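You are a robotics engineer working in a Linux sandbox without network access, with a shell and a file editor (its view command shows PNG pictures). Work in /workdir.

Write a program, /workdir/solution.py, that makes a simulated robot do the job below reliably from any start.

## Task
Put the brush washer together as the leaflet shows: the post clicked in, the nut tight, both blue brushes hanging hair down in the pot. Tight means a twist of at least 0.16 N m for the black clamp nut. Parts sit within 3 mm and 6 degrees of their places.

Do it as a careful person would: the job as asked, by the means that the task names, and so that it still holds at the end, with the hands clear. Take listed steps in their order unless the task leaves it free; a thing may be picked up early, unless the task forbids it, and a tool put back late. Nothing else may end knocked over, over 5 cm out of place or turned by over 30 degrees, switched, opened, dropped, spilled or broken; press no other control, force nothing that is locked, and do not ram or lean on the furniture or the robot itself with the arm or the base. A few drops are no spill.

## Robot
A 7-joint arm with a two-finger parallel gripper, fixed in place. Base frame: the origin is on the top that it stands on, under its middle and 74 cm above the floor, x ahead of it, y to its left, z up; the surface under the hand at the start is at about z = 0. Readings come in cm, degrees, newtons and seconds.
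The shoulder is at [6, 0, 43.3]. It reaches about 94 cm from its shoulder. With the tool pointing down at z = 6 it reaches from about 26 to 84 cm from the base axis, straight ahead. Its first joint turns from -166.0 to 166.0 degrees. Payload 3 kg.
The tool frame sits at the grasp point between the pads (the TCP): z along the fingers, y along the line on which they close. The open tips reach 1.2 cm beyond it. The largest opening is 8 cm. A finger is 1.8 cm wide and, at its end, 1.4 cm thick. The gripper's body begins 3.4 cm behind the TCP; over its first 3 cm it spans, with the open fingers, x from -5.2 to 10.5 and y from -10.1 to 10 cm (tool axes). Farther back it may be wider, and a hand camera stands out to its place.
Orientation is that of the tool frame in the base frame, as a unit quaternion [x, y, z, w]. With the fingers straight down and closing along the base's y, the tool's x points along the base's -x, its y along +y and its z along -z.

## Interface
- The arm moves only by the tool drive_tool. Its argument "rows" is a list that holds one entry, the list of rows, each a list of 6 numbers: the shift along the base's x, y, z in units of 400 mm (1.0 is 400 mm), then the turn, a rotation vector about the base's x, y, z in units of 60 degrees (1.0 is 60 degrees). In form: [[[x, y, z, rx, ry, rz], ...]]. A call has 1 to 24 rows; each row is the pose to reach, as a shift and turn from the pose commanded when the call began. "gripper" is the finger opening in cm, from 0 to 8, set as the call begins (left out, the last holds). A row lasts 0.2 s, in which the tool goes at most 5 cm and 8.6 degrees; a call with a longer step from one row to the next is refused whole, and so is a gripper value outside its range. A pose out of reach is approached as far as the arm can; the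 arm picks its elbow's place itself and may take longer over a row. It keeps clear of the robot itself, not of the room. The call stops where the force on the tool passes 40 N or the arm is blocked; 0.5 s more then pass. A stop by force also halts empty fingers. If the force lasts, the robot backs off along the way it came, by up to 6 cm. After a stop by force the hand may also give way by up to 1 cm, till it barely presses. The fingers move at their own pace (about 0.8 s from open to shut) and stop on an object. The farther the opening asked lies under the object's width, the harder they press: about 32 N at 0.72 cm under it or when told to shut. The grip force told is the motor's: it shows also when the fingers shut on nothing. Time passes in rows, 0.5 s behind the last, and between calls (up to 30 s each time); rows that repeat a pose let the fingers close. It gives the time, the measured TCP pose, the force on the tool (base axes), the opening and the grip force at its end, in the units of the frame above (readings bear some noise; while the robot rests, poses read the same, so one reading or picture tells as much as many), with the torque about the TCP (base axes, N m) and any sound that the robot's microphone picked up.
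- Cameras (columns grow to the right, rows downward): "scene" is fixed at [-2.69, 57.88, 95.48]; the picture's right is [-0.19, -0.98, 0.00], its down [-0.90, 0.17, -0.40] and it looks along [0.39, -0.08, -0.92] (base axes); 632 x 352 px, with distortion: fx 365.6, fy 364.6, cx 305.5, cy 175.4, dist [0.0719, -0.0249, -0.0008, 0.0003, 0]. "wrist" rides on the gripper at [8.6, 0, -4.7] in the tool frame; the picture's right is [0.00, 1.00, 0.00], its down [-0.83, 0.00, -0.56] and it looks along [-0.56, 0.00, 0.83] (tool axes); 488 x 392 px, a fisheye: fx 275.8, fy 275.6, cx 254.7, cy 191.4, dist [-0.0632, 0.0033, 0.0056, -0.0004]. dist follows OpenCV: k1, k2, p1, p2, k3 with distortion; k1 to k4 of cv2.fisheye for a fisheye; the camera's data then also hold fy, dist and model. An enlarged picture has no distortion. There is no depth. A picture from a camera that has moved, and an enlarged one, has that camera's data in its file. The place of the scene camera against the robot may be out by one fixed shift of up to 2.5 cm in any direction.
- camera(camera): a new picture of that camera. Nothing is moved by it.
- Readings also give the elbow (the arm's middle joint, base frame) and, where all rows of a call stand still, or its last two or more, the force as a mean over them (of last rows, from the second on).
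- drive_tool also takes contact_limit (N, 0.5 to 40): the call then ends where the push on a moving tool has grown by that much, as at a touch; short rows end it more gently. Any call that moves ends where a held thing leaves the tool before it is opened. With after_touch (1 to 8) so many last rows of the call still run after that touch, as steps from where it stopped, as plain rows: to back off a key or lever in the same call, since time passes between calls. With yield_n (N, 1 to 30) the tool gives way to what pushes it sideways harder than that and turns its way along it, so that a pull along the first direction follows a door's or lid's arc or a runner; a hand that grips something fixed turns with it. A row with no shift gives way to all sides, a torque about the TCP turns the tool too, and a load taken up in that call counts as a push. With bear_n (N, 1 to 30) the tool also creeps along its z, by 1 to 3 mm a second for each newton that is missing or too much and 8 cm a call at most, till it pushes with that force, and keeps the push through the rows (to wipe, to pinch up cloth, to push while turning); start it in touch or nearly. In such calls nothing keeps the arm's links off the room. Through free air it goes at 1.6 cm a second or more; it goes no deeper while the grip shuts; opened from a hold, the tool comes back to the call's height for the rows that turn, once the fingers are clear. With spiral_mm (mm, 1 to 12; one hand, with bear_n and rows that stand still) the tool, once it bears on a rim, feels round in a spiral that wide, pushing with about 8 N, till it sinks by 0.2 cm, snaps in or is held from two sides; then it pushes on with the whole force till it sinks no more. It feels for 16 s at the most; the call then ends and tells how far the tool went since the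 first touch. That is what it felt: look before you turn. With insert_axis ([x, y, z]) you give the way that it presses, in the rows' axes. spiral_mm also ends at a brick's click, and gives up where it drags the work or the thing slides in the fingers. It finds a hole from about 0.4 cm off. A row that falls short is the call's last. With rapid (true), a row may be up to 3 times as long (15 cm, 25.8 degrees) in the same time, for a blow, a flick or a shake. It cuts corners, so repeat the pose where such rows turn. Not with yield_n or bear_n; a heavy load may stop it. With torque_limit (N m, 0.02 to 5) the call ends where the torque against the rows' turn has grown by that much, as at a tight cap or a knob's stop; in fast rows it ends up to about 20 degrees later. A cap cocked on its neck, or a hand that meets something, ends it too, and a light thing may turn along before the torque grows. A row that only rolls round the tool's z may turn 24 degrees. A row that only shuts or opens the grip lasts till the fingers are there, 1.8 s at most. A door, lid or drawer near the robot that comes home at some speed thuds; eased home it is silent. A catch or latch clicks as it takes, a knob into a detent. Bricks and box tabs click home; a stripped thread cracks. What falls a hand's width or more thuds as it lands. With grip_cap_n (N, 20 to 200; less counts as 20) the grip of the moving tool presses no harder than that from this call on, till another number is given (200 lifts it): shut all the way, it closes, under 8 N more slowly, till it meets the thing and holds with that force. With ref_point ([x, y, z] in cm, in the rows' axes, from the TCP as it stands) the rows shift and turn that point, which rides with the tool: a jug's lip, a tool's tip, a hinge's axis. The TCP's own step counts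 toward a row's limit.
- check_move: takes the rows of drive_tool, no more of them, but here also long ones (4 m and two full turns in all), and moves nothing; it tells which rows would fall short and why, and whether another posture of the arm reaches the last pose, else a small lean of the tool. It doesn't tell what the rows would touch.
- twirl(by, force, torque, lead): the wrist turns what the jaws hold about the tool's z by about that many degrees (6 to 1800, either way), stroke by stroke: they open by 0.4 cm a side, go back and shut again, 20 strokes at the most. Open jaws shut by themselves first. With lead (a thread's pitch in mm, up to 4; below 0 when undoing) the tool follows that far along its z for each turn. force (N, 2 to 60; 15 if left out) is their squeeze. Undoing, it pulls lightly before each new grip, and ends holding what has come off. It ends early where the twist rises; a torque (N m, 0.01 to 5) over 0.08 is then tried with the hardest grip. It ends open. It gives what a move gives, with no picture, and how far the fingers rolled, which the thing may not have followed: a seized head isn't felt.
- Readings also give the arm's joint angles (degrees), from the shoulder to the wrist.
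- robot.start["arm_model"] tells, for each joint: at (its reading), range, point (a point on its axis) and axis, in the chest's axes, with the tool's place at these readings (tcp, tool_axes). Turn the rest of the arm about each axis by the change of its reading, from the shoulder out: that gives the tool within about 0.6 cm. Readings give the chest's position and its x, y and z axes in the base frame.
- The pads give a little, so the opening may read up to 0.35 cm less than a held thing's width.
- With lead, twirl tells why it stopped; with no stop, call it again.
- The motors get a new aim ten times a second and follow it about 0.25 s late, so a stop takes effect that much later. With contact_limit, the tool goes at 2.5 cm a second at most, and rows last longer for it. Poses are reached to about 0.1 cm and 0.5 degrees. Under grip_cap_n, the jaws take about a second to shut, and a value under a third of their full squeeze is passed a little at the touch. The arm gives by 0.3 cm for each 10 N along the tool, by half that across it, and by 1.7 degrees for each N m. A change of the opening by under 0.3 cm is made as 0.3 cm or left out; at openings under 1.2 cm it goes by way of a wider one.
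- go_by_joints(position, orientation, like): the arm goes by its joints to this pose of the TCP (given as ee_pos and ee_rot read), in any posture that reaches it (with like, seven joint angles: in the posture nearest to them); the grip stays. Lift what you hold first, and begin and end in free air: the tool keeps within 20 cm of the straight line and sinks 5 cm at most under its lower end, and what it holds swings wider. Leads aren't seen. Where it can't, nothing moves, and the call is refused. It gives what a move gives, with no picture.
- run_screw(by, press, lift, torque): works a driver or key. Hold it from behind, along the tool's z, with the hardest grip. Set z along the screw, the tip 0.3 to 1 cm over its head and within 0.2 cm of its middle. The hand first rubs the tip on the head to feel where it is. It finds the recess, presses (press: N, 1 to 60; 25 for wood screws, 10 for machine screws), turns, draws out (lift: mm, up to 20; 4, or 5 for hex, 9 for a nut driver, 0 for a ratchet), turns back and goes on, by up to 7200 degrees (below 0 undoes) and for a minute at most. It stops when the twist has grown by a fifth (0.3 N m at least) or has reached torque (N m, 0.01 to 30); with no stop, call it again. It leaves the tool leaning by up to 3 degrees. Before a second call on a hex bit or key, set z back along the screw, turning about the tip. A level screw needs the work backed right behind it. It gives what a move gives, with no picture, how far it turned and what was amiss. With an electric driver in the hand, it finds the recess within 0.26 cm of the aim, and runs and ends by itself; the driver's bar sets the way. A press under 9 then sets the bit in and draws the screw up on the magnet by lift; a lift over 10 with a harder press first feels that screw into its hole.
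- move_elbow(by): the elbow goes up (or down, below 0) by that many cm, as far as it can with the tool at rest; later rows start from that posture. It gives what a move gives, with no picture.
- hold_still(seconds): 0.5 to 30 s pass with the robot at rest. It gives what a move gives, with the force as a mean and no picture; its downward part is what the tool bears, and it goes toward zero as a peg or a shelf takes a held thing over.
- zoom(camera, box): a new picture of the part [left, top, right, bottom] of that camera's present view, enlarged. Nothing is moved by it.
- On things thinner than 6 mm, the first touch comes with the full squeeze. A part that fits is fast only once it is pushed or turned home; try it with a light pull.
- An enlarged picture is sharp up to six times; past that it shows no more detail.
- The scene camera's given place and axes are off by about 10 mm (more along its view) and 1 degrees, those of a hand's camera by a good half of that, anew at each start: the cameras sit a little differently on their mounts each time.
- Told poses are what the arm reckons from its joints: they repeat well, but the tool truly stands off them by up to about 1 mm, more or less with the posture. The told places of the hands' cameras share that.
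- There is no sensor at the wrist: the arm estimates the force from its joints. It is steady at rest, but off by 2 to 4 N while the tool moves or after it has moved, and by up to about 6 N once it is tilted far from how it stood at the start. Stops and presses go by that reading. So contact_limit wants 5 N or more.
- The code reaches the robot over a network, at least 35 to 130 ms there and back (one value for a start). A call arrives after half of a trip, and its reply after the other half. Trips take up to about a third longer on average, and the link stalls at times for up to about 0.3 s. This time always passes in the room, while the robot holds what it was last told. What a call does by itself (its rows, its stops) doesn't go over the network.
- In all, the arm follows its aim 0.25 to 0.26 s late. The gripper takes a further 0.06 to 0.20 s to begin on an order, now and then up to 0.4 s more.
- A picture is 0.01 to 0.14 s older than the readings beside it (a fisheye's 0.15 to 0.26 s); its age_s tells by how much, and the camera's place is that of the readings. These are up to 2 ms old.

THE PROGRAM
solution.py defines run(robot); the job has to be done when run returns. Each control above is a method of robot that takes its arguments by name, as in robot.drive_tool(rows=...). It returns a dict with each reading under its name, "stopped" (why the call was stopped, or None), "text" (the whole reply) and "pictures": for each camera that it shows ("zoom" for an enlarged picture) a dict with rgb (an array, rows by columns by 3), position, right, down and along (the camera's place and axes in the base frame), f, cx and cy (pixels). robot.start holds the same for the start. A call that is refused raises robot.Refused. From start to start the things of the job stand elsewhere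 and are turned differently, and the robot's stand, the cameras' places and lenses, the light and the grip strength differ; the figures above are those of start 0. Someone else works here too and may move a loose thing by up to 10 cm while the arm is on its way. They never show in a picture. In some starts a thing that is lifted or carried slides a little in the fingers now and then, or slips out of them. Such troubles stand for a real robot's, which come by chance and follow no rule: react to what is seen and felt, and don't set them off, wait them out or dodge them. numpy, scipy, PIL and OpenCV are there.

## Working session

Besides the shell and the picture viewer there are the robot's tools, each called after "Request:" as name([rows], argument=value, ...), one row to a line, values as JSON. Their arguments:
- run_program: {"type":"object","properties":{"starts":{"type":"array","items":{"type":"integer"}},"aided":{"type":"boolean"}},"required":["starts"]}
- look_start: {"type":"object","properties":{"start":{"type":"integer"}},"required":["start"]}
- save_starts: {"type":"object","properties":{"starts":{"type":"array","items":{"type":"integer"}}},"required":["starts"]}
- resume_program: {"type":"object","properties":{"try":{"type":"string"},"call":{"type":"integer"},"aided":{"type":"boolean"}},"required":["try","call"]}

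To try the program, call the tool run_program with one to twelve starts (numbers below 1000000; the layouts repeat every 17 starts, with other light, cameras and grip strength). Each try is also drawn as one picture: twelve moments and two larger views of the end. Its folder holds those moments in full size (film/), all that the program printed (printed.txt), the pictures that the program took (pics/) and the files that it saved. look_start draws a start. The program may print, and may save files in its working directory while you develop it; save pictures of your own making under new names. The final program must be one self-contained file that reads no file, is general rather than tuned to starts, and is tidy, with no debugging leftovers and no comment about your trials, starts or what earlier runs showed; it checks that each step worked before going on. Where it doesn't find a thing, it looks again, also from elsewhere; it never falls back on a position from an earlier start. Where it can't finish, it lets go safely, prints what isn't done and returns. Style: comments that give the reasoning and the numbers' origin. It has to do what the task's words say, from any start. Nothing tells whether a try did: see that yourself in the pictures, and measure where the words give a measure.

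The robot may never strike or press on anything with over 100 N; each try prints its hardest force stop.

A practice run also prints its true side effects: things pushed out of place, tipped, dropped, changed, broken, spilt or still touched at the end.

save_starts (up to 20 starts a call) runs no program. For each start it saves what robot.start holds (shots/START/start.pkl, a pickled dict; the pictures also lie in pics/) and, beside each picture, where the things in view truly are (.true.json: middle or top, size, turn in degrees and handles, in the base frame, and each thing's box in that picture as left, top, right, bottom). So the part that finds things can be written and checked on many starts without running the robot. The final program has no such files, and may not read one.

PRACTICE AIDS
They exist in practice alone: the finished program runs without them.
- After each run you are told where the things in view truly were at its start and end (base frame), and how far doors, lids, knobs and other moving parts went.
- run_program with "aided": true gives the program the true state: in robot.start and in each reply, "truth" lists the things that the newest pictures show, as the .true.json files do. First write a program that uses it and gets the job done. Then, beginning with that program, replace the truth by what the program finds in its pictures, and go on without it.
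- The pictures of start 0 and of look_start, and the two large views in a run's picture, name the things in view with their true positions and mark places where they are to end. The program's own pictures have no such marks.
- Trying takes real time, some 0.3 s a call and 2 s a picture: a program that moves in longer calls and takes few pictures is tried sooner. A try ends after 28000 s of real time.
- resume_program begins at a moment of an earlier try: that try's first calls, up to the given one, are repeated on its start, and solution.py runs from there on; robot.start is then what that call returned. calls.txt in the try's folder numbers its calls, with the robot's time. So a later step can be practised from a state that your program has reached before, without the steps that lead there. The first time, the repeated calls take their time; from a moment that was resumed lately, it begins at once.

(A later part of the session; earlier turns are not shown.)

```bash
cd /workdir; ls src; cat mk.sh; cat mkfinal.sh; wc -l src/*; grep -n "^def \|^class \|    def " solution.py
```

```text
00_head.py
10_parts.py
20_plan.py
30_arm.py
40_see.py
45_find.py
50_eye.py
60_survey.py
70_job.py
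cd /workdir; cat src/*.py dev_log.py ${1:-dev_run_job.py} > solution.py; python -m pyflakes solution.py 2>/dev/null | head; python -c "import ast;ast.parse(open('/workdir/solution.py').read())"
cd /workdir; cat src/*.py | grep -v '^ *say(' > solution.py; python -c "import ast;ast.parse(open('/workdir/solution.py').read())"; awk 'length>120{print FILENAME": "FNR": "length}' solution.py; grep -n 'say(\|ps(' solution.py | grep -v 'grips(\|slips('; wc -l solution.py
   103 src/00_head.py
   225 src/10_parts.py
   184 src/20_plan.py
   107 src/30_arm.py
   188 src/40_see.py
   170 src/45_find.py
    93 src/50_eye.py
   284 src/60_survey.py
   555 src/70_job.py
  1909 total
24:class Setback(Exception):
28:class NoWay(Setback):
39:def shift(x=0.0, y=0.0, z=0.0):
45:def turn(x=0.0, y=0.0, z=0.0):
52:def inverse(pose):
56:def carry(pose, points):
61:def unit(vectors):
65:def evenly(items, most):
69:def heading(pose):
73:def tilt(pose):
77:def gap(a, b):
81:def raised(pose, height):
85:def backed(tool, distance):
90:def rotation_vectors(matrices):
99:def fingers_down(yaw=0.0, lean=0.0):
106:def beyond(a, b):
111:def along_lines(lines, spacing):
121:class Prism:
124:    def __init__(self, outline, bottom, top, colour=None):
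130:    def beside(self, points):
133:    def distance(self, points):
136:    def edges(self, eye, spacing):
141:    def hides(self, points, eye):
148:def box(half_x, half_y, bottom, top, colour=None, x=0.0, y=0.0):
153:class Rod(Prism):
156:    def __init__(self, radius, bottom, top, colour=None, x=0.0, y=0.0, to=None):
161:    def ring(self, angles, radius, z):
164:    def beside(self, points):
167:    def edges(self, eye, spacing):
182:def rim(radius, z, colour=None, x=0.0, y=0.0):
186:class Lines:
190:    def __init__(self, *lines):
193:    def edges(self, eye, spacing):
197:class Cup(Rod):
200:    def hides(self, points, eye):
275:def kind(name):
280:def bodies(name):
285:def rests(name):
291:def load_of(held):
298:def middle_of(name, pose):
302:def apart(name, a, b):
307:class World(dict):
310:    def __init__(self):
314:    def but(self, *names):
318:    def distance(self, points, skip=()):
345:def finger_balls(opening):
352:class Planner:
355:    def __init__(self, start, world):
368:    def forward(self, joints):
382:    def solve(self, poses, joints, rounds=45, relax=1.0):
404:    def room(self, poses, balls, skip=()):
409:    def arm_room(self, points, axes):
416:    def strain(self, joints):
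423:    def rate(self, moves, joints, opening, skip=(), load=np.zeros((0, 4))):
462:    def path(self, start, goal, balls):
464:        def room(joints):
471:        def clear(a, b, margin):
515:class Arm:
518:    def __init__(self, robot, planner):
526:    def note(self, reply):
540:    def holding(self, tool):
545:    def carried(self):
549:    def load(self):
552:    def rows_to(self, goal, fractions):
557:    def line(self, goal, step=3.0, rest=0, **options):
576:    def wobble(self, goal, radius):
584:    def grip(self, opening):
588:    def travel(self, goal, posture):
608:    def go(self, stations, drawbacks=0.0):
622:def nudge(x):
627:def hand_solids(width):
635:def colours_of(rgb):
644:    def ramp(values, none, full):
654:class View:
657:    def __init__(self, picture, tool, mount, width):
664:    def image(self):
669:    def colours(self):
673:    def camera(self):
676:    def project(self, points):
687:    def pixels(self, points):
690:    def covers(self, pixels):
697:    def shows(self, points, things):
708:    def open_to(self, things):
720:    def edge_map(self, blur):
727:    def outline(self, name, pose, things, spacing=None):
736:    def across(self, points, ways):
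741:    def seek(self, pixels, normals, reach):
764:def fit(views, place, spread, reach, things):
778:    def seen(x, view, outline):
810:class Looks:
813:    def __init__(self, parts, eye, seen=None):
815:        def shown(points):
833:def pick_out(image, pixels):
841:class Scene:
846:    def __init__(self, views, screens, earlier=None):
851:    def bustle(self):
856:    def shade(self, points, maps, unseen=0.0):
865:    def novelty(self, points):
869:    def likeness(self, looks, poses, grain, most=120):
895:    def polish(self, looks, poses, grain, spread, axes=np.eye(3)):
910:    def search(self, parts, resting, world, middle, reach, grain=0.5):
937:    def tumble(self, parts, pose):
945:def calibrate(views, foot, world):
957:    def misses(x):
967:    def place(x, view):
980:def camera_pose(picture):
986:class Eye:
989:    def __init__(self, robot, arm):
994:    def look(self):
1003:    def closer(self, view, parts, pose, things):
1019:    def would_see(self, tool, parts, things):
1025:    def facing(self, point, yaw, lean, distance, off=15.0):
1031:def nudges(x=(0,), y=(0,), z=(0,), about_y=(0,), about_z=(0,)):
1036:def likeliest(measurements):
1040:def likelier(kept, rival):
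1045:def measure(views, parts, pose, spread, things, frame=None, reach=0.3, rivals=(), enough=0.8):
1055:    def fitted(start):
1056:        def moved(x):
1083:class Survey:
1086:    def __init__(self, arm, eye, world):
1095:    def azimuth(self, pose):
1099:    def high_up(self, azimuth):
1103:    def overlook(self, azimuth, *offsets):
1113:    def begin(self):
1154:    def find_foot(self, views, middle, reach):
1160:    def find_leaflet(self, views):
1172:    def find_parts(self, views):
1206:    def washer_at(self, foot):
1209:    def set_foot(self, foot):
1212:    def on_washer(self, pose):
1215:    def landmarks(self, doubted=None):
1220:    def washer_in_sight(self, tool):
1223:    def track(self, views, doubted=None):
1228:        def measured(foot):
1245:    def follow(self, parts, expected, views):
1249:        def measured(pose):
1259:    def walk_round(self, name):
1272:    def lying_about(self, name, views, *areas):
1284:    def which_way_up(self, views, nut):
1286:        def measured(pose):
1294:    def examine(self, name, guess, again=True):
1305:        def measured(pose, spread, rivals=()):
1326:    def locate(self, name, last, seat):
1352:class Handling(NamedTuple):
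1367:def leans_to(most, step=15):
1405:class Job:
1406:    def __init__(self, robot):
1424:    def seat(self, name):
1433:    def seats(self, name):
1438:    def free_spot(self, name):
1447:    def grips(self, name, spot):
1462:    def ways_in(self, name, hold, places, joints):
1473:    def plan(self, name, places, spot):
1496:    def sight(self, name):
1511:    def hold_in(self, view):
1516:    def learn_bias(self, view):
1524:    def check_hold(self, view):
1547:    def well_gripped(self):
1551:    def observe(self, place):
1563:    def is_in(self, name, place, tolerance):
1568:    def sits(self, name):
1577:    def take(self, name, spot, tool, posture):
1609:    def lift(self, name):
1619:    def fetch(self, name):
1645:    def way_to(self, name, places):
1653:    def vantage(self, above, posture):
1666:    def settle(self, name, place):
1672:        def goal(height, x=0.0, y=0.0):
1699:    def insert(self, name):
1712:    def set_aside(self, name, places):
1722:    def put_back(self, name):
1738:    def let_go(self, name):
1749:    def press_home(self):
1761:    def tighten(self):
1785:    def measure_hanger(self):
1793:    def assemble(self, name):
1809:    def confirm(self, name):
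1824:    def recover(self, name, attempt):
1834:    def mount(self, name, attempt):
1847:    def carry_out(self):
1866:    def withdraw(self):
1877:def run(robot):
```

```bash
cd /workdir; cat src/70_job.py
```

```text
# ---------------------------------------------------------------- handling the parts

class Handling(NamedTuple):
    """How a kind of part is gripped and set in."""
    # Where the TCP goes (x and z in the part's frame), and the width that the fingers read there.
    # The first spot serves to mount the part, the others only to move it to a handier place.
    spots: tuple
    spins: tuple                         # turns of the hand about the part's axis that grip it alike
    leans: tuple                         # and its leans about the closing line; large ones serve a fallen part
    opening: float                       # of the fingers, before and after the grip
    entry: float                         # how far above its seat it first meets the other parts
    slack: float                         # how far above its seat it may come to a stop once it is in
    catch: float                         # how far beside its seat it still finds its way in
    swing: float                         # how far it is apt to swing in the fingers between two looks
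    sides: tuple = (0.0,)                # how far beside the spot the fingers close


def leans_to(most, step=15):
    return tuple(range(-most, most + 1, step))


HANDLING = {
    # The pot is wider than the fingers open, so it is taken by its wall.
    "pot": Handling(((0, 4.2, 0.4), (0, 5.9, 0.45)), ANY_SPIN, leans_to(45), opening=3.0,
                    entry=0.8, slack=0.4, catch=0.15, swing=2, sides=(3.98, -3.98)),
    "sieve": Handling(((0, 6.1, 1.3),), ANY_SPIN, leans_to(140, 14), opening=3.0,
                      entry=5.8, slack=0.5, catch=0.2, swing=2),
    "post": Handling(((0, 9.25, 1.6), (0, 5.0, 1.6), (0, 1.0, 1.6)), (0, 90, 180, 270), leans_to(135), opening=4.0,
                     entry=1.4, slack=0.6, catch=0.2, swing=2),
    # The hanger's sides are parallel at its wide end only, far from its centre of weight.
    "hanger": Handling(((7.95, 1.0, 6.35), (4.0, 1.0, 5.55), (0.2, 1.0, 3.7)), (0, 180), leans_to(30, 10),
                       opening=WIDE_OPEN, entry=2.0, slack=0.4, catch=0.1, swing=8),
    # The nut slides over the stud's end till its thread bears, about 0.7 above its seat.
    "nut": Handling(((0, 1.55, 2.7), (0, 0.6, 2.7)), ANY_SPIN, leans_to(180), opening=5.0,
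                    entry=1.1, slack=0.92, catch=0.11, swing=1),
    # A brush is taken across its collar; the hand then lies nearly level when the brush hangs.
    "brush": Handling(((0, 1.6, 1.25), (0, 4.5, 0.65), (0, -2.5, 0.65), (0, 7.4, 0.4)), tuple(range(0, 360, 15)),
                      (75, 82, 90, 105, -65, -75, -90, -105), opening=3.0, entry=8.5, slack=0.8, catch=0.2, swing=4),
}
ORDER = ("pot", "sieve", "post", "hanger", "nut", "brush 1", "brush 2")
GROUND = ("table", "rest")               # what the fingers come close to as they take a part
FITTINGS = ("foot", "pot", "sieve", "post", "hanger", "block")       # and what it meets as it is set in
STANDOFF = 9.0                           # the hand looks at a part from this far back
HOVER = 3.0                              # a carried part clears what it is to enter by this much
TOUCH = 7.0                              # a touch, clear of the 4 N that the force errs by in motion
TWIST = 0.3                              # N m: the 0.16 asked for, and the 0.12 that the reading errs by
TOLERANCE = 0.3                          # how far from its place a part may sit
ATTEMPTS = 10                            # for each part
# Till the nut clamps it, the hanger droops as far as the play of its square hole lets it.
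DROOP = shift(0.8) @ turn(y=6) @ shift(-0.8)
# Spots on a honeycomb, from the middle outwards; each point between them is within 1 of one.
PROBES = sorted(((1.5 * (a + b / 2), 1.3 * b) for a in range(-2, 3) for b in range(-2, 3) if abs(a + b) < 3),
                key=lambda spot: np.hypot(*spot))


class Job:
    def __init__(self, robot):
        self.robot, self.world = robot, World()
        self.planner = Planner(robot.start, self.world)
        self.arm = Arm(robot, self.planner)
        self.eye = Eye(robot, self.arm)
        self.survey = Survey(self.arm, self.eye, self.world)
        self.mounted = self.survey.mounted
        self.set_in = set()              # the parts that the hand has set in their seats, and fastened if need be
        self.missing = {}                # where each part that is being looked for was last known to be
        self.failed = Counter()          # how often the hand has gone for each spot since its last good grip
        self.origin = None               # where the held part was taken from
        self.width = 0.0                 # what the fingers should read on it
        self.bias = ITSELF               # what the pictures err by on the held part, in the tool frame
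        self.shown = 0.0                 # the share of its edges that showed when it was gripped
        self.hold_seen = True            # whether the last picture showed how it lies in the fingers

    # ---- planning

    def seat(self, name):
        """The part's place in the foot's frame."""
        if kind(name) != "brush":
            return SEAT[name]
        holes = [self.mounted["hanger"] @ shift(x, y, HANGER_TOP) for x, y in HOLES]
        holes = [at for at in holes if all(gap(at, other) > 2 for other in self.mounted.values())]
        # The hole farther from the robot is filled first, while no other brush stands in the way.
        return max(holes, key=lambda at: gap(self.world["foot"] @ at, shift(*self.planner.shoulder)))

    def seats(self, name):
        """The seat, in all the turns that the part fits it in."""
        spins = (0,) if name == "hanger" else HANDLING[kind(name)].spins
        return [self.seat(name) @ turn(z=spin) for spin in spins]

    def free_spot(self, name):
        """A spot of the table with room for the part, between the places where things first stood."""
        ground = self.survey.ground
        spots = np.array([a + (b - a) * part for a in ground for b in ground for part in (0.25, 0.5)])
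        room = self.world.distance(spots, ("table", name))
        # The arm is most at ease about 50 cm from its shoulder.
        ease = np.minimum(room, 14) - 0.3 * np.abs(np.linalg.norm((spots - self.planner.shoulder)[:, :2], axis=1) - 50)
        return shift(*spots[ease.argmax()])

    def grips(self, name, spot):
        """The tool poses that would grip the part at that spot, from above and clear of what it lies on."""
        how, world, pose = HANDLING[kind(name)], self.world, self.world[name]
        tips = [(x, y, FINGER_REACH) for x in (-FINGER_HALF, FINGER_HALF) for y in (-spot[2] / 2, spot[2] / 2)]
        tools = [pose @ shift(spot[0], 0, spot[1]) @ turn(z=spin) @ shift(y=side) @ fingers_down(0, lean)
                 for spin in how.spins for side in how.sides for lean in how.leans]
        # Only a brush that hangs in the washer is taken with the hand level.
        flattest = 0.3 if kind(name) == "brush" and tilt(pose) < 30 else -0.6
        tools = [tool for tool in tools if tool[2, 2] < flattest and abs(tool[2, 1]) < 0.3]
        # The fingertips stay 0.15 above the table, the floor of the brushes' rest, the foot and the block.
        floor = world.table + REST_FLOOR * (kind(name) == "brush" and pose[2, 3] > world.table + 1.2)
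        rises = [0.15 - min(ends[:, 2].min() - floor, world.distance(ends, world.keys() - {"foot", "block"}).min())
                 for tool in tools for ends in [carry(tool, tips)]]
        return [raised(tool, max(rise, 0)) for tool, rise in zip(tools, rises) if rise < FINGER_REACH]

    def ways_in(self, name, hold, places, joints):
        """Rates the hand's moves above each of the places, down to it and back from it.

        Gives the cost, index and first posture of the best."""
        how, goals = HANDLING[kind(name)], places @ inverse(hold)
        # The fingers have to open sideways.
        level = np.flatnonzero(np.abs(goals[:, 2, 1]) < np.abs(goals[:, 2, 1]).min() + 0.1)
        ways = [[raised(goal, how.entry + HOVER), goal, backed(goal, STANDOFF)] for goal in goals[level]]
        costs, postures = self.planner.rate(ways, joints, how.opening, GROUND + FITTINGS, load_of({name: hold}))
        return costs.min(), level[costs.argmin()], postures[costs.argmin()]

    def plan(self, name, places, spot):
        """The tool pose and posture that best serve both to take the part and to set it in one of the places."""
        how, world = HANDLING[kind(name)], self.world
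        tools = self.grips(name, spot)
        if not tools:
            return None
        # Round the knob of a sieve that stands in the pot, the fingers have room in the pot's mouth.
        skip = (name, *GROUND) + ("pot",) * bool(name == "sieve" and gap(world[name], world["pot"]) < 4)
        costs, postures = self.planner.rate([[backed(tool, STANDOFF), tool, raised(tool, how.entry + HOVER)]
                                             for tool in tools], self.arm.joints, how.opening, skip)
        costs += [8 * (1 + tool[2, 2]) + 5 * abs(tool[2, 1]) for tool in tools]      # upright is best
        pose, options = world.pop(name), []
        for i in np.argsort(costs)[:np.isfinite(costs).sum()]:
            cost = self.ways_in(name, inverse(tools[i]) @ pose, places, postures[i])[0]
            if np.isfinite(cost):
                options.append((costs[i] + cost, i))
            if len(options) == 10:
                break
        world[name] = pose
        say("plan", name, [round(float(c), 1) for c, _ in sorted(options)[:1]], [ps(inverse(pose) @ tools[i]) for _, i in sorted(options)[:1]])
        return (tools[min(options)[1]], postures[min(options)[1]]) if options else None

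    # ---- watching

    def sight(self, name):
        """Measures a part from the standoff; gives what it was measured by, and the pictures."""
        world, expected = self.world, self.world[name]
        # The bright steel of the post hardly shows against the table; the block that it stands in does.
        in_block = name == "post" and "block" in world and gap(expected, raised(world["block"], BLOCK_TOP)) < 0.8
        parts = {"block": shift(z=-BLOCK_TOP), name: ITSELF} if in_block else {name: ITSELF}
        views = self.eye.closer(self.eye.look(), parts, expected, world.but(*parts))
        pose, share = self.survey.follow(parts, expected, views)
        say("sight", name, round(share, 2), ps(inverse(expected) @ pose))
        if share < DOUBTFUL:
            raise Setback(f"the {name} is not where it was")
        world.update({part: pose @ at for part, at in parts.items()})
        if gap(pose, expected) > 2 or pose[:3, 0] @ expected[:3, 0] < 0.98:
            raise Setback(f"the {name} has moved")
        return parts, views

    def hold_in(self, view):
        """The held part as it should show, in the tool frame, and the sharpest picture of it."""
        parts = {name: self.bias @ hold for name, hold in self.arm.held.items()}
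        return parts, self.eye.closer(view, parts, view.tool, self.world.but())[-1:]

    def learn_bias(self, view):
        """Before the gripped part is lifted, whatever else the picture shows of it is the picture's error."""
        self.bias = ITSELF
        parts, views = self.hold_in(view)
        pose, self.shown = measure(views, parts, view.tool, (0.1, 0.1, 0.1, 0.5, 0.7, 0.7), self.world.but(),
                                   view.tool, 0.2)
        self.bias = inverse(view.tool) @ pose
        say("bias", round(self.shown, 2), ps(self.bias))

    def check_hold(self, view):
        """Corrects the held part's pose if it has moved in the fingers by more than the pictures err."""
        (name, hold), = self.arm.held.items()
        (parts, views), tool, swing = self.hold_in(view), view.tool, HANDLING[kind(name)].swing
        # The fingers let it slide downwards and swing about their closing line.  A part that lay
        # on its side is turned over in the air, so that it may have slid another way before.
        frame = tool @ turn(y=np.degrees(np.arctan2(-tool[2, 0], -tool[2, 2])))
        sideways, swing = ((0, -0.35, 0.35), max(swing, 4)) if tilt(self.origin) > 45 else ((0,), swing)
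        points = load_of({name: ITSELF})[:, :3]
        # It is still between them: its top, or the nut's widest line, hasn't passed their tips.
        farthest = carry(tool @ hold, points)[:, 2].max() - tool[2, 3] + FINGER_REACH
        farthest = min(farthest, 1.0) if name == "nut" else farthest
        rivals = nudges(x=sideways, z=np.arange(0, max(farthest, 0.4), 0.35),
                        about_y=np.arange(-(swing // 4), swing // 4 + 1) * 4)
        pose, share = measure(views, parts, tool, (0.02 + 0.4 * max(sideways), 0.03, 0.2, 0.4, swing / 3, 0.4),
                              self.world.but(), frame, 0.2, rivals, enough=max(0.9 * self.shown, LIKELY - 0.1))
        seen = inverse(self.bias) @ inverse(tool) @ pose @ parts[name]
        say("hold", name, round(self.shown, 2), round(share, 2), self.arm.width, ps(seen @ inverse(hold)))
        moved = np.linalg.norm(carry(seen, points) - carry(hold, points), axis=1).max()
        # In its true pose it shows 0.8 or more of what it did at first, in a wrong one about half.
        self.hold_seen = share > 0.65 * self.shown
        if moved > 0.15 and self.hold_seen and share > DOUBTFUL:
            say("slip", name, ps(seen @ inverse(hold)))
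            self.arm.held[name] = seen

    def well_gripped(self):
        """False if the fingers are on a thinner or thicker piece than was meant, or the part has swung far."""
        return abs(self.arm.width - self.width) < 0.25 and self.hold_seen

    def observe(self, place):
        """Checks the hold and, if the part's place is on the washer and enough of that is in sight, the washer."""
        world, view, foot = self.world, self.eye.look(), self.world["foot"]
        self.check_hold(view)
        if not self.hold_seen:
            raise Setback("the part has turned in the fingers")
        if self.survey.on_washer(place) and self.survey.washer_in_sight(view.tool) > IN_SIGHT:
            parts = self.survey.landmarks()
            found = self.survey.track(self.eye.closer(view, parts, foot, world.but(*parts) | self.arm.carried))
            if not found or gap(world["foot"], foot) > 1.5:
                raise Setback("the washer is not where it was")

    def is_in(self, name, place, tolerance):
        """Whether the held part has come down into the place."""
        x, y, z = (self.arm.carried[name] - place)[:3, 3]
        say("miss", name, round(np.hypot(x, y), 2), round(z, 2))
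        return np.hypot(x, y) < tolerance and -0.5 < z < HANDLING[kind(name)].slack

    def sits(self, name):
        """Whether the part, as last measured, is in its seat, with a margin to the 3 mm and 6 degrees asked for."""
        place = self.world["foot"] @ self.seat(name) @ (DROOP if name == "hanger" else ITSELF)
        # Only the sieve is free to stand off its middle; the others, once in, can't be far from it.
< truncated lines 229-266 >
...))

    def lift(self, name):
        """Lifts the held part straight up into free air, and further if it slides down in the fingers."""
        arm = self.arm
        for height in (HANDLING[kind(name)].entry + HOVER, HOVER):
            if self.world.distance(carry(arm.pose, arm.load[:, :3])).min() > HOVER / 2:
                return
            if not arm.line(raised(arm.aim, height), 0.8):
                raise Setback(f"the {name} is caught on something")
            self.check_hold(self.eye.look())

    def fetch(self, name):
        """Grips the part so that it can be mounted; if no grip serves, it is first laid down more handily."""
        if name not in self.world:
            raise Setback(f"the {name} was not found")
        how = HANDLING[kind(name)]
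        for _ in range(3):
            # A spot that has failed twice waits till the others have had their turn.
            spots = sorted(how.spots, key=lambda spot: self.failed[spot] // 2)
            if spots[0] == how.spots[0] and (plan := self.plan(name, self.world["foot"] @ self.seats(name), spots[0])):
                return self.take(name, spots[0], *plan)
            # Only on something raised can the hand lean far enough to turn the flat nut over.
            on_block = name == "nut" and "block" in self.world
            free = raised(self.world["block"], BLOCK_TOP) if on_block else self.free_spot(name)
            for resting, spot in itertools.product(rests(name), spots):
                places = [free @ turn(z=yaw) @ resting @ turn(z=spin)
                          for yaw in ANY_SPIN for spin in (how.spins if tilt(resting) > 1 else (0,))]
                if plan := self.plan(name, places, spot):
                    self.take(name, spot, *plan)
                    self.set_aside(name, places)
                    break
            else:
                break
        raise Setback(f"the {name} can't be gripped where it is")

    # ---- setting down

    def way_to(self, name, places):
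        """Which of the places the held part is best brought to, and the hand's pose and posture above it."""
        hold = self.arm.held[name]
        cost, choice, posture = self.ways_in(name, hold, places, self.arm.joints)
        if np.isinf(cost):
            raise Setback(f"the {name} can't be brought to its place as it is held")
        return choice, raised(places[choice] @ inverse(hold), HANDLING[kind(name)].entry + HOVER), posture

    def vantage(self, above, posture):
        """If the hand and its load would hide the washer there: a pose and posture near by that show it."""
        if self.survey.washer_in_sight(above) > IN_SIGHT + 3:
            return []
        tools = [shift(*carry(turn(z=azimuth), (out, 0, up))) @ above
                 for azimuth in ANY_SPIN for out in (7, 13) for up in (-7, 0, 6)]
        costs, postures = self.planner.rate([[tool] for tool in tools], posture, self.arm.width,
                                            load=self.arm.load + (0, 0, 0, 2))
        for i in np.flatnonzero(np.isfinite(costs)):
            seen = self.survey.washer_in_sight(tools[i])
            costs[i] += 0.1 * gap(tools[i], above) - 0.15 * min(seen, 50) if seen > IN_SIGHT + 3 else np.inf
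        say("vantage", round(costs.min(), 1), (tools[costs.argmin()] - above)[:3, 3].round(), self.survey.washer_in_sight(tools[costs.argmin()]))
        return [(tools[costs.argmin()], postures[costs.argmin()])] if np.isfinite(costs.min()) else []

    def settle(self, name, place):
        """Sets the held part down from above the place, which is a function since the washer may shift.

        Where it meets a rim it is lifted and tried beside: rubbing round would drag the washer along."""
        how, arm = HANDLING[kind(name)], self.arm

        def goal(height, x=0.0, y=0.0):
            return shift(x * how.catch, y * how.catch, height) @ place() @ inverse(arm.held[name])

        # It stops once on the way, since a part that has slid in the fingers comes down sooner.
        arm.line(goal(how.entry + 1.2), 1.0, rest=1, contact_limit=2 * TOUCH)
        self.observe(place())
        # Steering from where the hand truly stands takes out what the arm falls short by.
        arm.aim = arm.pose
        for probe in PROBES:
            arm.line(goal(how.entry + 0.3, *probe), 1.0, rest=1, contact_limit=2 * TOUCH)
            if name == "hanger":
                # It swings up in the fingers before a touch is felt, so its square hole has to catch by itself.
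                if arm.line(goal(1.1, *probe), 0.15, contact_limit=TOUCH):
                    arm.wobble(goal(0.35, *probe), 0.17)
                    say("wobble", arm.reply["stopped"], arm.force)
            touched = not arm.line(goal(-0.2 if name == "hanger" else -0.6, *probe), 0.15, contact_limit=TOUCH)
            say("lower", touched, round(arm.pose[2, 3] - goal(0)[2, 3], 2), ps(inverse(goal(0)) @ arm.pose), arm.force)
            # The long parts may give way in the fingers, so the hand's height alone proves nothing for them.
            if how.swing > 2:
                self.observe(place())
            if self.is_in(name, place(), 0.8):
                return
            rise = goal(how.entry + 0.3)[2, 3] - arm.pose[2, 3]
            if not touched or rise < 0 or name == "hanger":
                break
            arm.line(raised(arm.pose, rise), 0.5)
            self.check_hold(self.eye.look())
        raise Setback(f"the {name} did not go into its place")

    def insert(self, name):
        """Carries the held part to the washer and sets it in."""
        arm, world, seats = self.arm, self.world, self.seats(name)
        self.lift(name)
        choice, above, posture = self.way_to(name, world["foot"] @ seats)
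        for stop in self.vantage(above, posture) + [(above, posture)]:
            if self.well_gripped():
                arm.travel(*stop)
                self.observe(world["foot"])
        if not self.well_gripped():
            raise Setback(f"the {name} has slid out of its grip")
        self.settle(name, lambda: world["foot"] @ seats[choice])

    def set_aside(self, name, places):
        """Puts the held part down in one of the places."""
        self.lift(name)
        choice, above, posture = self.way_to(name, places)
        self.arm.travel(above, posture)
        self.check_hold(self.eye.look())
        self.settle(name, lambda: places[choice])
        self.let_go(name)
        self.world[name] = places[choice]

    def put_back(self, name):
        """Returns the held part to where it was taken from or, failing that, lowers it onto a free spot."""
        arm = self.arm
        if self.hold_seen:
            with suppress(Setback):
                self.set_aside(name, [self.origin])
        if arm.held:
            with suppress(Setback):
                self.lift(name)
                # High enough for the longest part, however it hangs.
                above, slant = raised(self.free_spot(name), 18), shift(*-arm.pose[:3, 3]) @ arm.pose
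                arm.go([above @ turn(z=yaw) @ slant for yaw in ANY_SPIN])
        if arm.held:
            arm.line(raised(arm.aim, self.world.table - arm.aim[2, 3]), 0.4, contact_limit=TOUCH)
            self.let_go(name)

    def let_go(self, name):
        """Opens the fingers and, if they are close to anything, draws them straight back."""
        arm = self.arm
        self.world.update(arm.carried)
        arm.held = {}
        arm.grip(max(arm.opening, HANDLING[kind(name)].opening))
        if self.planner.room(arm.pose[None], finger_balls(arm.width))[0] < HOVER:
            arm.line(backed(arm.aim, STANDOFF), 1.5)

    # ---- fastening

    def press_home(self):
        """Presses the post down ever harder, till it clicks."""
        arm = self.arm
        touch, resting = arm.aim, arm.force[2]
        # The arm gives by 0.3 cm for each 10 N, and the click takes 25 N at the most.
        for depth in np.arange(0.3, 2.6, 0.15):
            if "snap" in arm.heard or arm.force[2] - resting > 30 or not arm.line(raised(touch, -depth), 0.1, rest=2):
                break
        say("press", arm.heard.strip(), arm.force, round(depth, 2))
        arm.line(raised(arm.aim, arm.pose[2, 3] - arm.aim[2, 3]), 0.2)
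        if "snap" not in arm.heard:
            raise Setback("the post did not click in")

    def tighten(self):
        """Screws down the nut that sits on the stud, with the hand upright."""
        arm, how = self.arm, HANDLING["nut"]
        spot = how.spots[0][1] * UP
        upright = shift(*carry(arm.pose @ arm.held.pop("nut"), spot)) @ fingers_down(heading(arm.pose))
        if tilt(inverse(upright) @ arm.pose) > 2 or gap(upright, arm.pose) > 0.2:
            arm.grip(how.opening)
            arm.line(upright, 0.5, rest=1)
        seated = carry(self.world["foot"] @ SEAT["nut"], spot)[2]
        # It has six turns to go, and one call of the twirl makes at least two.
        rolled = 0
        for _ in range(6):
            reply = arm.note(self.robot.twirl(by=1800, force=15, torque=TWIST, lead=10 * PITCH))
            arm.aim = arm.pose
            say("twirl", reply["fingers rolled"], reply["stopped"], round(arm.pose[2, 3] - seated, 2), ps(inverse(upright) @ arm.pose))
            if reply["stopped"] and "twist" not in reply["stopped"]:
                raise Setback(f"the nut could not be turned ({reply['stopped']})")
            # A twist that rises sooner than that is believed only if a fresh try gets no further.
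            rolled += reply["fingers rolled"]
            if reply["stopped"] and (rolled > 5 * 360 or reply["fingers rolled"] < 15):
                return
            # Over many strokes the hand lags behind the nut, and would lose its hold on it.
            arm.line(raised(arm.pose, seated + 0.3 - arm.pose[2, 3]), 0.3, contact_limit=TOUCH)
        raise Setback("the nut did not come tight")

    def measure_hanger(self):
        """Measures the clamped hanger, since the play of its square hole leaves open where the brushes go."""
        if self.survey.examine("hanger", self.world["foot"] @ SEAT["hanger"]) > LIKELY:
            self.mounted["hanger"] = inverse(self.world["foot"]) @ self.world["hanger"]
        self.survey.set_foot(self.world["foot"])
        say("askew", round(heading(self.mounted["hanger"]), 2), round(tilt(self.mounted["hanger"]), 2), round(apart("hanger", self.mounted["hanger"], SEAT["hanger"]), 2))

    # ---- the whole

    def assemble(self, name):
        """Brings the part from wherever it is to its seat, fastens it and lets it go."""
        # Even a part that falls straight into its seat is taken again and set down properly.
        self.set_in.discard(name)
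        if not self.arm.held:
            self.fetch(name)
        # A post or nut that is in already may be fast there, and is not pulled at.
        if name not in ("post", "nut") or not self.is_in(name, self.world["foot"] @ self.seat(name), 0.5):
            self.insert(name)
        if name == "post":
            self.press_home()
        if name == "nut":
            self.tighten()
        self.set_in.add(name)
        self.let_go(name)

    def confirm(self, name):
        """Counts the part as mounted if it is seen, from all round, to sit in its seat."""
        seat = self.seat(name) @ (DROOP if name == "hanger" else ITSELF)
        if self.survey.examine(name, self.world["foot"] @ seat) < DOUBTFUL or not self.sits(name):
            raise Setback(f"the {name} does not sit as it should")
        # A tight nut draws the hanger level.
        if name == "nut":
            self.mounted["hanger"] = SEAT["hanger"]
            self.measure_hanger()
            if tilt(self.mounted["hanger"]) > 3:
                self.set_in.discard(name)
                raise Setback("the nut does not clamp the hanger")
        self.mounted[name] = inverse(self.world["foot"]) @ self.world[name]
        self.survey.set_foot(self.world["foot"])

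    def recover(self, name, attempt):
        """A part in the hand is tried twice more and then put back.  With the hand empty, it is looked for anew."""
        if self.arm.held and (attempt % 3 == 0 or not self.well_gripped()):
            self.put_back(name)
        if not self.arm.held:
            last = self.missing.setdefault(name, self.world.get(name, self.arm.pose))
            self.let_go(name)
            self.survey.locate(name, last, self.seat(name))
            del self.missing[name]

    def mount(self, name, attempt):
        if attempt:
            self.recover(name, attempt)
        if not (attempt and name in self.world and self.sits(name)):
            self.assemble(name)
        if kind(name) == "brush":
            self.measure_hanger()
        self.confirm(name)
        # A brush that hung there before may have been jolted out.
        for other in [other for other in self.mounted if other != name and kind(other) == kind(name)]:
            del self.mounted[other]
            self.confirm(other)

    def carry_out(self):
        """Works through the steps, each as often as it needs, till all are done or one has no attempts left."""
        attempts = Counter()
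        while todo := ["table"] * (not self.survey.ground) + [name for name in ORDER if name not in self.mounted]:
            step = todo[0]
            if attempts[step] == ATTEMPTS:
                return
            say("==", step, attempts[step])
            try:
                if step == "table":
                    self.survey.begin()
                else:
                    self.mount(step, attempts[step])
            except Setback as setback:
                print(f"Setback: {setback}.")
                say("setback", setback)
            attempts[step] += 1
        # The pot is loose, so a jolt in a later step may have moved it; under the hanger it can't be set in anew.
        if self.survey.examine("pot", self.world["foot"] @ SEAT["pot"]) < DOUBTFUL or not self.sits("pot"):
            del self.mounted["pot"]

    def withdraw(self):
        """Puts down whatever is still held, and takes the hand well clear."""
        arm, anyway = self.arm, suppress(Setback, self.robot.Refused)
        for name in list(arm.held):
            with anyway:
                self.put_back(name)
        with anyway:
            arm.go([self.survey.high_up(min(self.survey.azimuth(arm.pose) + offset, LEFTMOST))
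                    for offset in (0, 30, -30)])


def run(robot):
    job = Job(robot)
    try:
        job.carry_out()
    except (Setback, robot.Refused) as trouble:
        print(f"Stopped: {trouble}.")
    finally:
        job.withdraw()
    left = [f"the {name} is not mounted" for name in ORDER if name not in job.mounted]
    if "nut" in job.mounted and apart("hanger", job.mounted["hanger"], SEAT["hanger"]) > TOLERANCE:
        left.append("the hanger stands askew")
    print(f"Not done: {', '.join(left)}." if left else "The brush washer is put together.")
```

```bash
cd /workdir; cat src/30_arm.py; sed -n 385,428p runs/051_start715/calls.txt; ls runs/051_start715/pics | grep png | awk -F_ '$1>=370 && $1<=445' | tr '\n' ' '; cat dev_log.py; ls; ls runs/051_start715/film
```

```text
# ---------------------------------------------------------------- moving

class Arm:
    """Moves the robot and keeps track of its last readings and of the pose last commanded."""

    def __init__(self, robot, planner):
        self.robot, self.planner = robot, planner
        self.opening = WIDE_OPEN
        self.held = {}                   # the held part's pose in the tool frame, by its name
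        self.heard = ""
        self.note(robot.start)
        self.aim = self.pose

    def note(self, reply):
        self.reply = reply
        self.pose = shift(*reply["ee_pos"])
        self.pose[:3, :3] = Rotation.from_quat(reply["ee_rot"]).as_matrix()
        self.joints = np.radians(reply["joint angles"])
        self.width = reply["width"]
        self.force = np.array(reply.get("mean force", reply["wrist_force"]))
        self.heard += " " + str(reply.get("heard", ""))
        # The thinnest grip, on the pot's wall, still reads 0.3 cm.
        if self.held and (self.width < 0.15 or "left the tool" in str(reply["stopped"])):
            self.aim = self.pose
            raise Setback(f"the {self.held.popitem()[0]} slipped out of the fingers")
        return reply

    def holding(self, tool):
        """Where the held part is, by its name, if the tool is at that pose."""
        return {name: tool @ hold for name, hold in self.held.items()}

    @property
    def carried(self):
        return self.holding(self.pose)

    @property
    def load(self):
        return load_of(self.held)

    def rows_to(self, goal, fractions):
        move = (goal[:3, 3] - self.aim[:3, 3]) / 40
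        spin = np.degrees(rotation_vectors(goal[:3, :3] @ self.aim[:3, :3].T)) / 60
        return [[(np.r_[move, spin] * fraction).tolist() for fraction in fractions]]

    def line(self, goal, step=3.0, rest=0, **options):
        """Goes straight to the pose, step cm a row, and rests there; False if it was stopped."""
        while True:
            angle = np.degrees(np.linalg.norm(rotation_vectors(goal[:3, :3] @ self.aim[:3, :3].T)))
            count = max(int(np.ceil(max(gap(goal, self.aim) / step, angle / 6))), 1)
            now = min(count, 24 - rest)
            fractions = [(i + 1) / count for i in range(now)] + [1.0] * (rest if now == count else 0)
            rows = self.rows_to(goal, fractions)
            if self.note(self.robot.drive_tool(rows=rows, **options))["stopped"]:
                self.aim = self.pose
                return False
            if now == count:
                self.aim = goal
                return True
            last = np.array(rows[0][-1])
            position = self.aim[:3, 3] + 40 * last[:3]
            self.aim = turn(*(60 * last[3:])) @ self.aim
            self.aim[:3, 3] = position

    def wobble(self, goal, radius):
        """Goes to the pose in three level circles round the straight way, as one feels for a tight fit."""
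        steps = np.arange(1, 25)
        rows = np.array(self.rows_to(goal, steps / 24))
        rows[0, :-1, :2] += radius / 40 * np.c_[np.cos(steps * np.pi / 4), np.sin(steps * np.pi / 4)][:-1]
        stopped = self.note(self.robot.drive_tool(rows=rows.tolist(), contact_limit=15))["stopped"]
        self.aim = self.pose if stopped else goal

    def grip(self, opening):
        self.opening = opening
        self.note(self.robot.drive_tool(rows=[[[0.0] * 6]], gripper=opening))

    def travel(self, goal, posture):
        """Goes to the pose, in that posture, by a path that keeps clear of everything known."""
        route = self.planner.path(self.joints, posture, np.r_[HAND_BALLS, finger_balls(self.width), self.load])
        # Short legs keep the robot's own joint motion near the one that was checked.
        legs = np.concatenate([np.linspace(a, b, int(np.abs((b - a) * (1, 1, 1, 1, 1, 1, 0.5)).max() / 0.8) + 2)[1:]
                               for a, b in zip(route, route[1:])])
        poses = self.planner.forward(legs)[0]
        poses[-1] = goal
        for pose, joints in zip(poses, legs):
            try:
                reply = self.robot.go_by_joints(
                    position=pose[:3, 3].tolist(), like=np.degrees(joints).tolist(),
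                    orientation=Rotation.from_matrix(pose[:3, :3]).as_quat().tolist())
            except self.robot.Refused as refusal:
                raise NoWay(f"the arm refused its way ({refusal})")
            self.note(reply)
            self.aim = self.pose if reply["stopped"] else pose
            if reply["stopped"] or gap(self.pose, pose) > 1:
                raise Setback(f"the arm was stopped on its way ({reply['stopped']})")

    def go(self, stations, drawbacks=0.0):
        """Travels to the best of the poses; tells which, or None if none can be reached."""
        if not len(stations):
            return None
        costs, postures = self.planner.rate([[pose] for pose in stations], self.joints, self.width, load=self.load)
        for choice in np.argsort(costs + drawbacks)[:min(np.isfinite(costs).sum(), 4)]:
            with suppress(NoWay):
                self.travel(stations[choice], postures[choice])
                return choice
        return None


385 622.8 s camera
386 622.9 s zoom
387 625.1 s drive_tool
388 628.1 s drive_tool
389 629.1 s hold_still
390 629.2 s camera
391 629.3 s zoom
392 630.8 s drive_tool
393 631.7 s drive_tool
394 632.8 s hold_still
395 632.9 s camera
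396 632.9 s zoom
397 636.5 s drive_tool
398 637.6 s hold_still
399 637.7 s camera
400 637.7 s zoom
401 639.6 s go_by_joints
402 641.0 s go_by_joints
403 642.3 s go_by_joints
404 643.7 s go_by_joints
405 644.8 s hold_still
406 644.8 s camera
407 644.9 s zoom
408 645.0 s zoom
409 646.5 s go_by_joints
410 647.5 s go_by_joints
411 648.5 s hold_still
412 648.6 s camera
413 648.7 s zoom
414 650.2 s drive_tool
415 651.3 s hold_still
416 651.3 s camera
417 651.4 s zoom
418 652.6 s drive_tool
419 658.0 s drive_tool
420 663.3 s drive_tool
421 666.6 s drive_tool
422 668.6 s drive_tool
423 670.4 s drive_tool
424 672.3 s go_by_joints
425 674.1 s go_by_joints
426 675.3 s drive_tool
427 676.3 s hold_still
428 676.4 s camera
370_zoom.png 371_zoom.png 375_wrist.png 376_zoom.png 379_wrist.png 380_zoom.png 386_wrist.png 387_zoom.png 396_wrist.png 397_zoom.png 401_wrist.png 402_zoom.png 405_wrist.png 406_zoom.png 409_wrist.png 410_zoom.png 413_wrist.png 414_zoom.png 418_wrist.png 419_zoom.png 424_wrist.png 425_zoom.png 429_wrist.png 430_zoom.png 434_wrist.png 435_zoom.png 438_wrist.png 439_zoom.png 445_wrist.png # ---------------------------------------------------------------- development log
import pickle, time, traceback, sys
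DROP=[]; SEED=0
LOG = []; TRUTH = []; STATE = []
def ps(P): return np.r_[P[:3,3],np.degrees(rotation_vectors(P[:3,:3]))].round(2).tolist()
class Tap:
    def __init__(s, r): s.r=r; s.start=r.start; s.Refused=r.Refused; s.n=0; s.job=None
    def __getattr__(s, k):
        f=getattr(s.r,k)
        def g(**kw):
            if DROP and k=='go_by_joints' and s.job.arm.held and (name:=list(s.job.arm.held)[0]) in DROP:
              s.rnd=s.__dict__.get('rnd') or np.random.default_rng(int(s.start['ee_pos'][0]*100)%9973+SEED)
              if s.rnd.random()<.6:
                DROP.remove(name); to=np.array(kw['position'])-s.job.arm.aim[:3,3]; to*=min(s.rnd.uniform(.1,.7),14/np.linalg.norm(to)); sp=s.rnd.normal(0,5,3)
                s.r.drive_tool(rows=[[[*(to*q/40),*(sp*q/60)] for q in (1/3,2/3,1)]]); s.n+=1
                s.r.drive_tool(rows=[[[0.]*6]*4],gripper=min(s.job.arm.width+1.5,8)); s.n+=1; say('DROP',name)
                return s.drive_tool(rows=[[[0.]*6]],gripper=0)
            o=f(**kw); s.n+=1
            if 'truth' in o: TRUTH.append((s.n,o['truth']))
            LOG.append(('call',s.n,k,{a:b for a,b in kw.items() if a!='rows'},{a:b for a,b in o.items() if a not in('pictures','truth')}))
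            if s.job: STATE.append((s.n,dict(s.job.world),dict(s.job.arm.held)))
            return o
        return g
VIEWS=[]
_vi=View.__init__
def _v(self,picture,tool,mount,width):
    _vi(self,picture,tool,mount,width)
    if sys._getframe(1).f_code.co_name=="would_see": return
    self.id=len(VIEWS); VIEWS.append(({**picture,'rgb':cv2.imencode('.png',picture['rgb'])[1]},tool,width,None)); LOG.append(('view',self.id))
View.__init__=_v
_me=measure
def measure(views,parts,pose,spread,things,frame=None,reach=0.3,rivals=(),enough=0.8):
    o=_me(views,parts,pose,spread,things,frame,reach,rivals,enough); LOG.append(('measure',[v.id for v in views],dict(parts),pose,np.array(spread),dict(things),frame,reach,o)); return o
_se=Scene.search
def _s(self,parts,resting,world,middle,reach,grain=0.5):
    o=_se(self,parts,resting,world,middle,reach,grain); LOG.append(('search',[v.id for v,_ in self.views],dict(parts),resting,dict(self.screens),middle,reach,grain,None,o)); return o
Scene.search=_s
def say(*a): LOG.append(('say',' '.join(str(x) for x in a)))
def dump(eye,world): pickle.dump(dict(log=LOG,views=VIEWS,truth=TRUTH,state=STATE,mount=eye.mount,told=eye.told,world=dict(world),table=world.table),open('log.pkl','wb'))
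calls.py
dev_base.py
dev_collect.py
dev_kin.py
dev_log.py
dev_run_drop.py
dev_run_job.py
dev_run_survey.py
dev_run_twist.py
dev_util.py
dev_v.py
endcheck.py
ev.py
exp.py
exp_base.py
m1.py
m2.py
m3.py
meas.py
mk.sh
mkfinal.sh
mont.py
moved.py
pics
pp.py
runs
says.py
score.py
shots
show.py
solution.py
src
src_v1
src_v10_slacken
src_v11
src_v2
src_v3
src_v4
src_v5
src_v6
src_v7
src_v8_drag
src_v9_twist
start0
sub.py
t1.py
t2.py
t3.py
t4.py
t5.py
t6.py
t7.py
tmp
tr.py
vm.py
vv.py
00_0s.png
01_38s.png
02_114s.png
03_173s.png
04_240s.png
05_339s.png
06_658s.png
07_931s.png
08_1153s.png
09_1355s.png
10_1682s.png
11_1909s.png
```

```bash
cd /workdir; sed -n 225,268p src/70_job.py; cat mont.py; cat runs/051_start715/pics/424_wrist.json; echo; sed -n 340,386p runs/051_start715/calls.txt | tr '\n' ';'; echo; ls runs/051_start715/pics | grep png | awk -F_ '$1>=330 && $1<=520' | tr '\n' ' '; cat dev_run_job.py; cat calls.py says.py
```

```text
    def sits(self, name):
        """Whether the part, as last measured, is in its seat, with a margin to the 3 mm and 6 degrees asked for."""
        place = self.world["foot"] @ self.seat(name) @ (DROOP if name == "hanger" else ITSELF)
        # Only the sieve is free to stand off its middle; the others, once in, can't be far from it.
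        return (name in self.set_in and tilt(inverse(place) @ self.world[name]) < 4.5
                and gap(place, self.world[name]) < (0.22 if name == "sieve" else 0.35))

    # ---- taking

    def take(self, name, spot, tool, posture):
        how, arm, world = HANDLING[kind(name)], self.arm, self.world
        grip = inverse(world[name]) @ tool
        arm.grip(how.opening)
        arm.travel(backed(tool, STANDOFF), posture)
        parts, views = self.sight(name)
        tool = world[name] @ grip
        self.failed[spot] += 1
        if not all(arm.line(backed(tool, back), step, contact_limit=TOUCH) for back, step in ((5, 3.0), (0.4, 0.4))):
            raise Setback(f"the hand met something on its way to the {name}")
        # A second look from so much nearer tells depth from place, and shows that the part is still there.
        others = world.but(*parts)
        near = self.eye.closer(self.eye.look(), parts, world[name], others)
        pose, share = measure(views + near, parts, world[name], LEVEL, others, rivals=NEARER_OR_FARTHER)
        still = measure(near, parts, pose, (0.03,) * 6, others, reach=0.05)[1]
        say("near", name, round(share, 2), round(still, 2), ps(inverse(world[name]) @ pose))
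        if min(share, still) < DOUBTFUL:
            raise Setback(f"the {name} is not between the fingers")
        world[name] = pose
        arm.aim = arm.pose
        if not arm.line(pose @ grip, 0.15, rest=1, contact_limit=TOUCH):
            arm.line(backed(arm.pose, 0.1))
        # Closing, the fingers centre the part between them and square it; the rest stays as it was.
        x, _, z = (inverse(arm.pose) @ pose @ grip)[:3, 3]
        arm.grip(0)
        self.width, self.hold_seen = spot[2], True
        say("width", name, arm.width, arm.force)
        if not self.well_gripped():
            raise Setback(f"the fingers closed to {arm.width:.1f} cm on the {name}")
        self.failed.clear()
        self.origin = world.pop(name)
        arm.held = {name: shift(x, 0, z) @ inverse(grip)}
        self.learn_bias(self.eye.look())

    def lift(self, name):
import sys
from PIL import Image
def mont(fs,out,cols=2,scale=1.0):
    ims=[Image.open(f).convert('RGB') for f in fs]
    ims=[i.resize((int(i.width*scale),int(i.height*scale)),Image.LANCZOS) for i in ims]
    w=max(i.width for i in ims);h=max(i.height for i in ims)
    rows=(len(ims)+cols-1)//cols
    M=Image.new('RGB',(w*cols,h*rows))
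    for k,i in enumerate(ims): M.paste(i,((k%cols)*w,(k//cols)*h))
    M.save(out)
if __name__=='__main__':
    mont(sys.argv[4:],sys.argv[1],int(sys.argv[2]),float(sys.argv[3]))
{"position": [41.67, 17.45, 15.42], "right": [-0.9999, -0.012, 0.0025], "down": [-0.0086, 0.8271, 0.5619], "along": [-0.0089, 0.5619, -0.8272], "f": 275.8, "cx": 254.7, "cy": 191.4, "fy": 275.6, "dist": [-0.0632, 0.0033, 0.0056, -0.0004], "model": "fisheye", "age_s": 0.202}
340 565.7 s drive_tool;341 566.8 s hold_still;342 566.8 s camera;343 566.9 s zoom;344 568.1 s drive_tool;345 573.4 s drive_tool;346 578.8 s drive_tool;347 582.0 s drive_tool;348 583.0 s hold_still;349 583.1 s camera;350 583.2 s zoom;351 584.6 s drive_tool;352 586.4 s drive_tool;353 588.1 s go_by_joints;354 589.3 s go_by_joints;355 590.6 s go_by_joints;356 591.9 s go_by_joints;357 593.0 s hold_still;358 593.0 s camera;359 593.1 s zoom;360 595.1 s go_by_joints;361 596.9 s go_by_joints;362 598.0 s hold_still;363 598.0 s camera;364 598.1 s zoom;365 600.3 s go_by_joints;366 601.4 s hold_still;367 601.5 s camera;368 601.5 s zoom;369 605.0 s go_by_joints;370 606.0 s hold_still;371 606.1 s camera;372 606.2 s zoom;373 608.7 s go_by_joints;374 609.7 s hold_still;375 609.8 s camera;376 609.9 s zoom;377 612.4 s go_by_joints;378 614.7 s go_by_joints;379 615.8 s hold_still;380 615.9 s camera;381 615.9 s zoom;382 619.1 s drive_tool;383 621.7 s go_by_joints;384 622.8 s hold_still;385 622.8 s camera;386 622.9 s zoom;
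330_zoom.png 333_wrist.png 334_zoom.png 337_wrist.png 338_zoom.png 343_wrist.png 344_zoom.png 348_wrist.png 349_zoom.png 353_wrist.png 354_zoom.png 358_wrist.png 359_zoom.png 362_wrist.png 363_zoom.png 369_wrist.png 370_zoom.png 371_zoom.png 375_wrist.png 376_zoom.png 379_wrist.png 380_zoom.png 386_wrist.png 387_zoom.png 396_wrist.png 397_zoom.png 401_wrist.png 402_zoom.png 405_wrist.png 406_zoom.png 409_wrist.png 410_zoom.png 413_wrist.png 414_zoom.png 418_wrist.png 419_zoom.png 424_wrist.png 425_zoom.png 429_wrist.png 430_zoom.png 434_wrist.png 435_zoom.png 438_wrist.png 439_zoom.png 445_wrist.png 446_zoom.png 447_zoom.png 451_wrist.png 452_zoom.png 455_wrist.png 456_zoom.png 468_wrist.png 471_wrist.png 474_wrist.png 477_wrist.png 480_wrist.png 485_wrist.png 488_wrist.png 491_wrist.png 495_wrist.png 499_wrist.png 500_zoom.png 504_wrist.png 505_zoom.png 508_wrist.png 509_zoom.png 513_wrist.png 514_zoom.png 518_wrist.png 519_zoom.png _run=run; _ji=Job.__init__
def _j(s,robot): _ji(s,robot); robot.job=s
Job.__init__=_j
def run(robot):
    robot=Tap(robot); t0=time.process_time()
    try: _run(robot)
    except Exception as e: say(traceback.format_exc()); print(repr(e))
    say('cpu',round(time.process_time()-t0)); dump(robot.job.eye,robot.job.world)
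import sys,pickle,glob
d=glob.glob(f'/workdir/runs/{sys.argv[1]}*')[0]; L=pickle.load(open(d+'/log.pkl','rb'))['log']; a,b=int(sys.argv[2]),int(sys.argv[3]); on=False
for e in L:
    if e[0]=='call':
        on=a<=e[1]<=b
        if on and e[2] not in('camera','zoom'):
            o=e[4]; kw={k:v for k,v in e[3].items() if k not in('position','orientation','like')}
            print(e[1],e[2][:6],kw,o.get('clock'),o.get('ee_pos'),'F',o.get('mean force',o.get('wrist_force')),'M',o.get('moment'),'w',o.get('width'),o.get('gripper_force'),o.get('heard',''),o.get('stopped') or '',{k:v for k,v in o.items() if k not in('clock','ee_pos','ee_rot','wrist_force','mean force','moment','width','gripper_force','heard','stopped','text','joint angles','elbow','chest position','chest axes')} or '')
    elif e[0]=='say' and on: print('   >',e[1][:200].replace('\n',' '))
import sys,pickle,glob
for r in sys.argv[1].split(','):
  for d in sorted(glob.glob(f'/workdir/runs/{r}')):
    try: L=pickle.load(open(d+'/log.pkl','rb'))['log']
    except Exception as e: print(d,'no log'); continue
    print('#',d.split('/')[-1]); v=-1
    for e in L:
        if e[0]=='view': v=e[1]
        if e[0]=='say' and (len(sys.argv)<3 or any(e[1].startswith(k) for k in sys.argv[2:])): print(f'v{v}',e[1][:900])
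```

```bash
cd /workdir; P=runs/051_start715/pics; python mont.py tmp/m715a.png 4 0.8 $P/418_wrist.png $P/429_wrist.png $P/434_wrist.png $P/438_wrist.png $P/445_wrist.png $P/451_wrist.png $P/455_wrist.png $P/468_wrist.png $P/471_wrist.png $P/499_wrist.png $P/504_wrist.png $P/508_wrist.png; python mont.py tmp/m715b.png 3 0.8 $P/452_zoom.png $P/456_zoom.png $P/500_zoom.png $P/505_zoom.png $P/509_zoom.png $P/514_zoom.png
```

```text
(no output)
```

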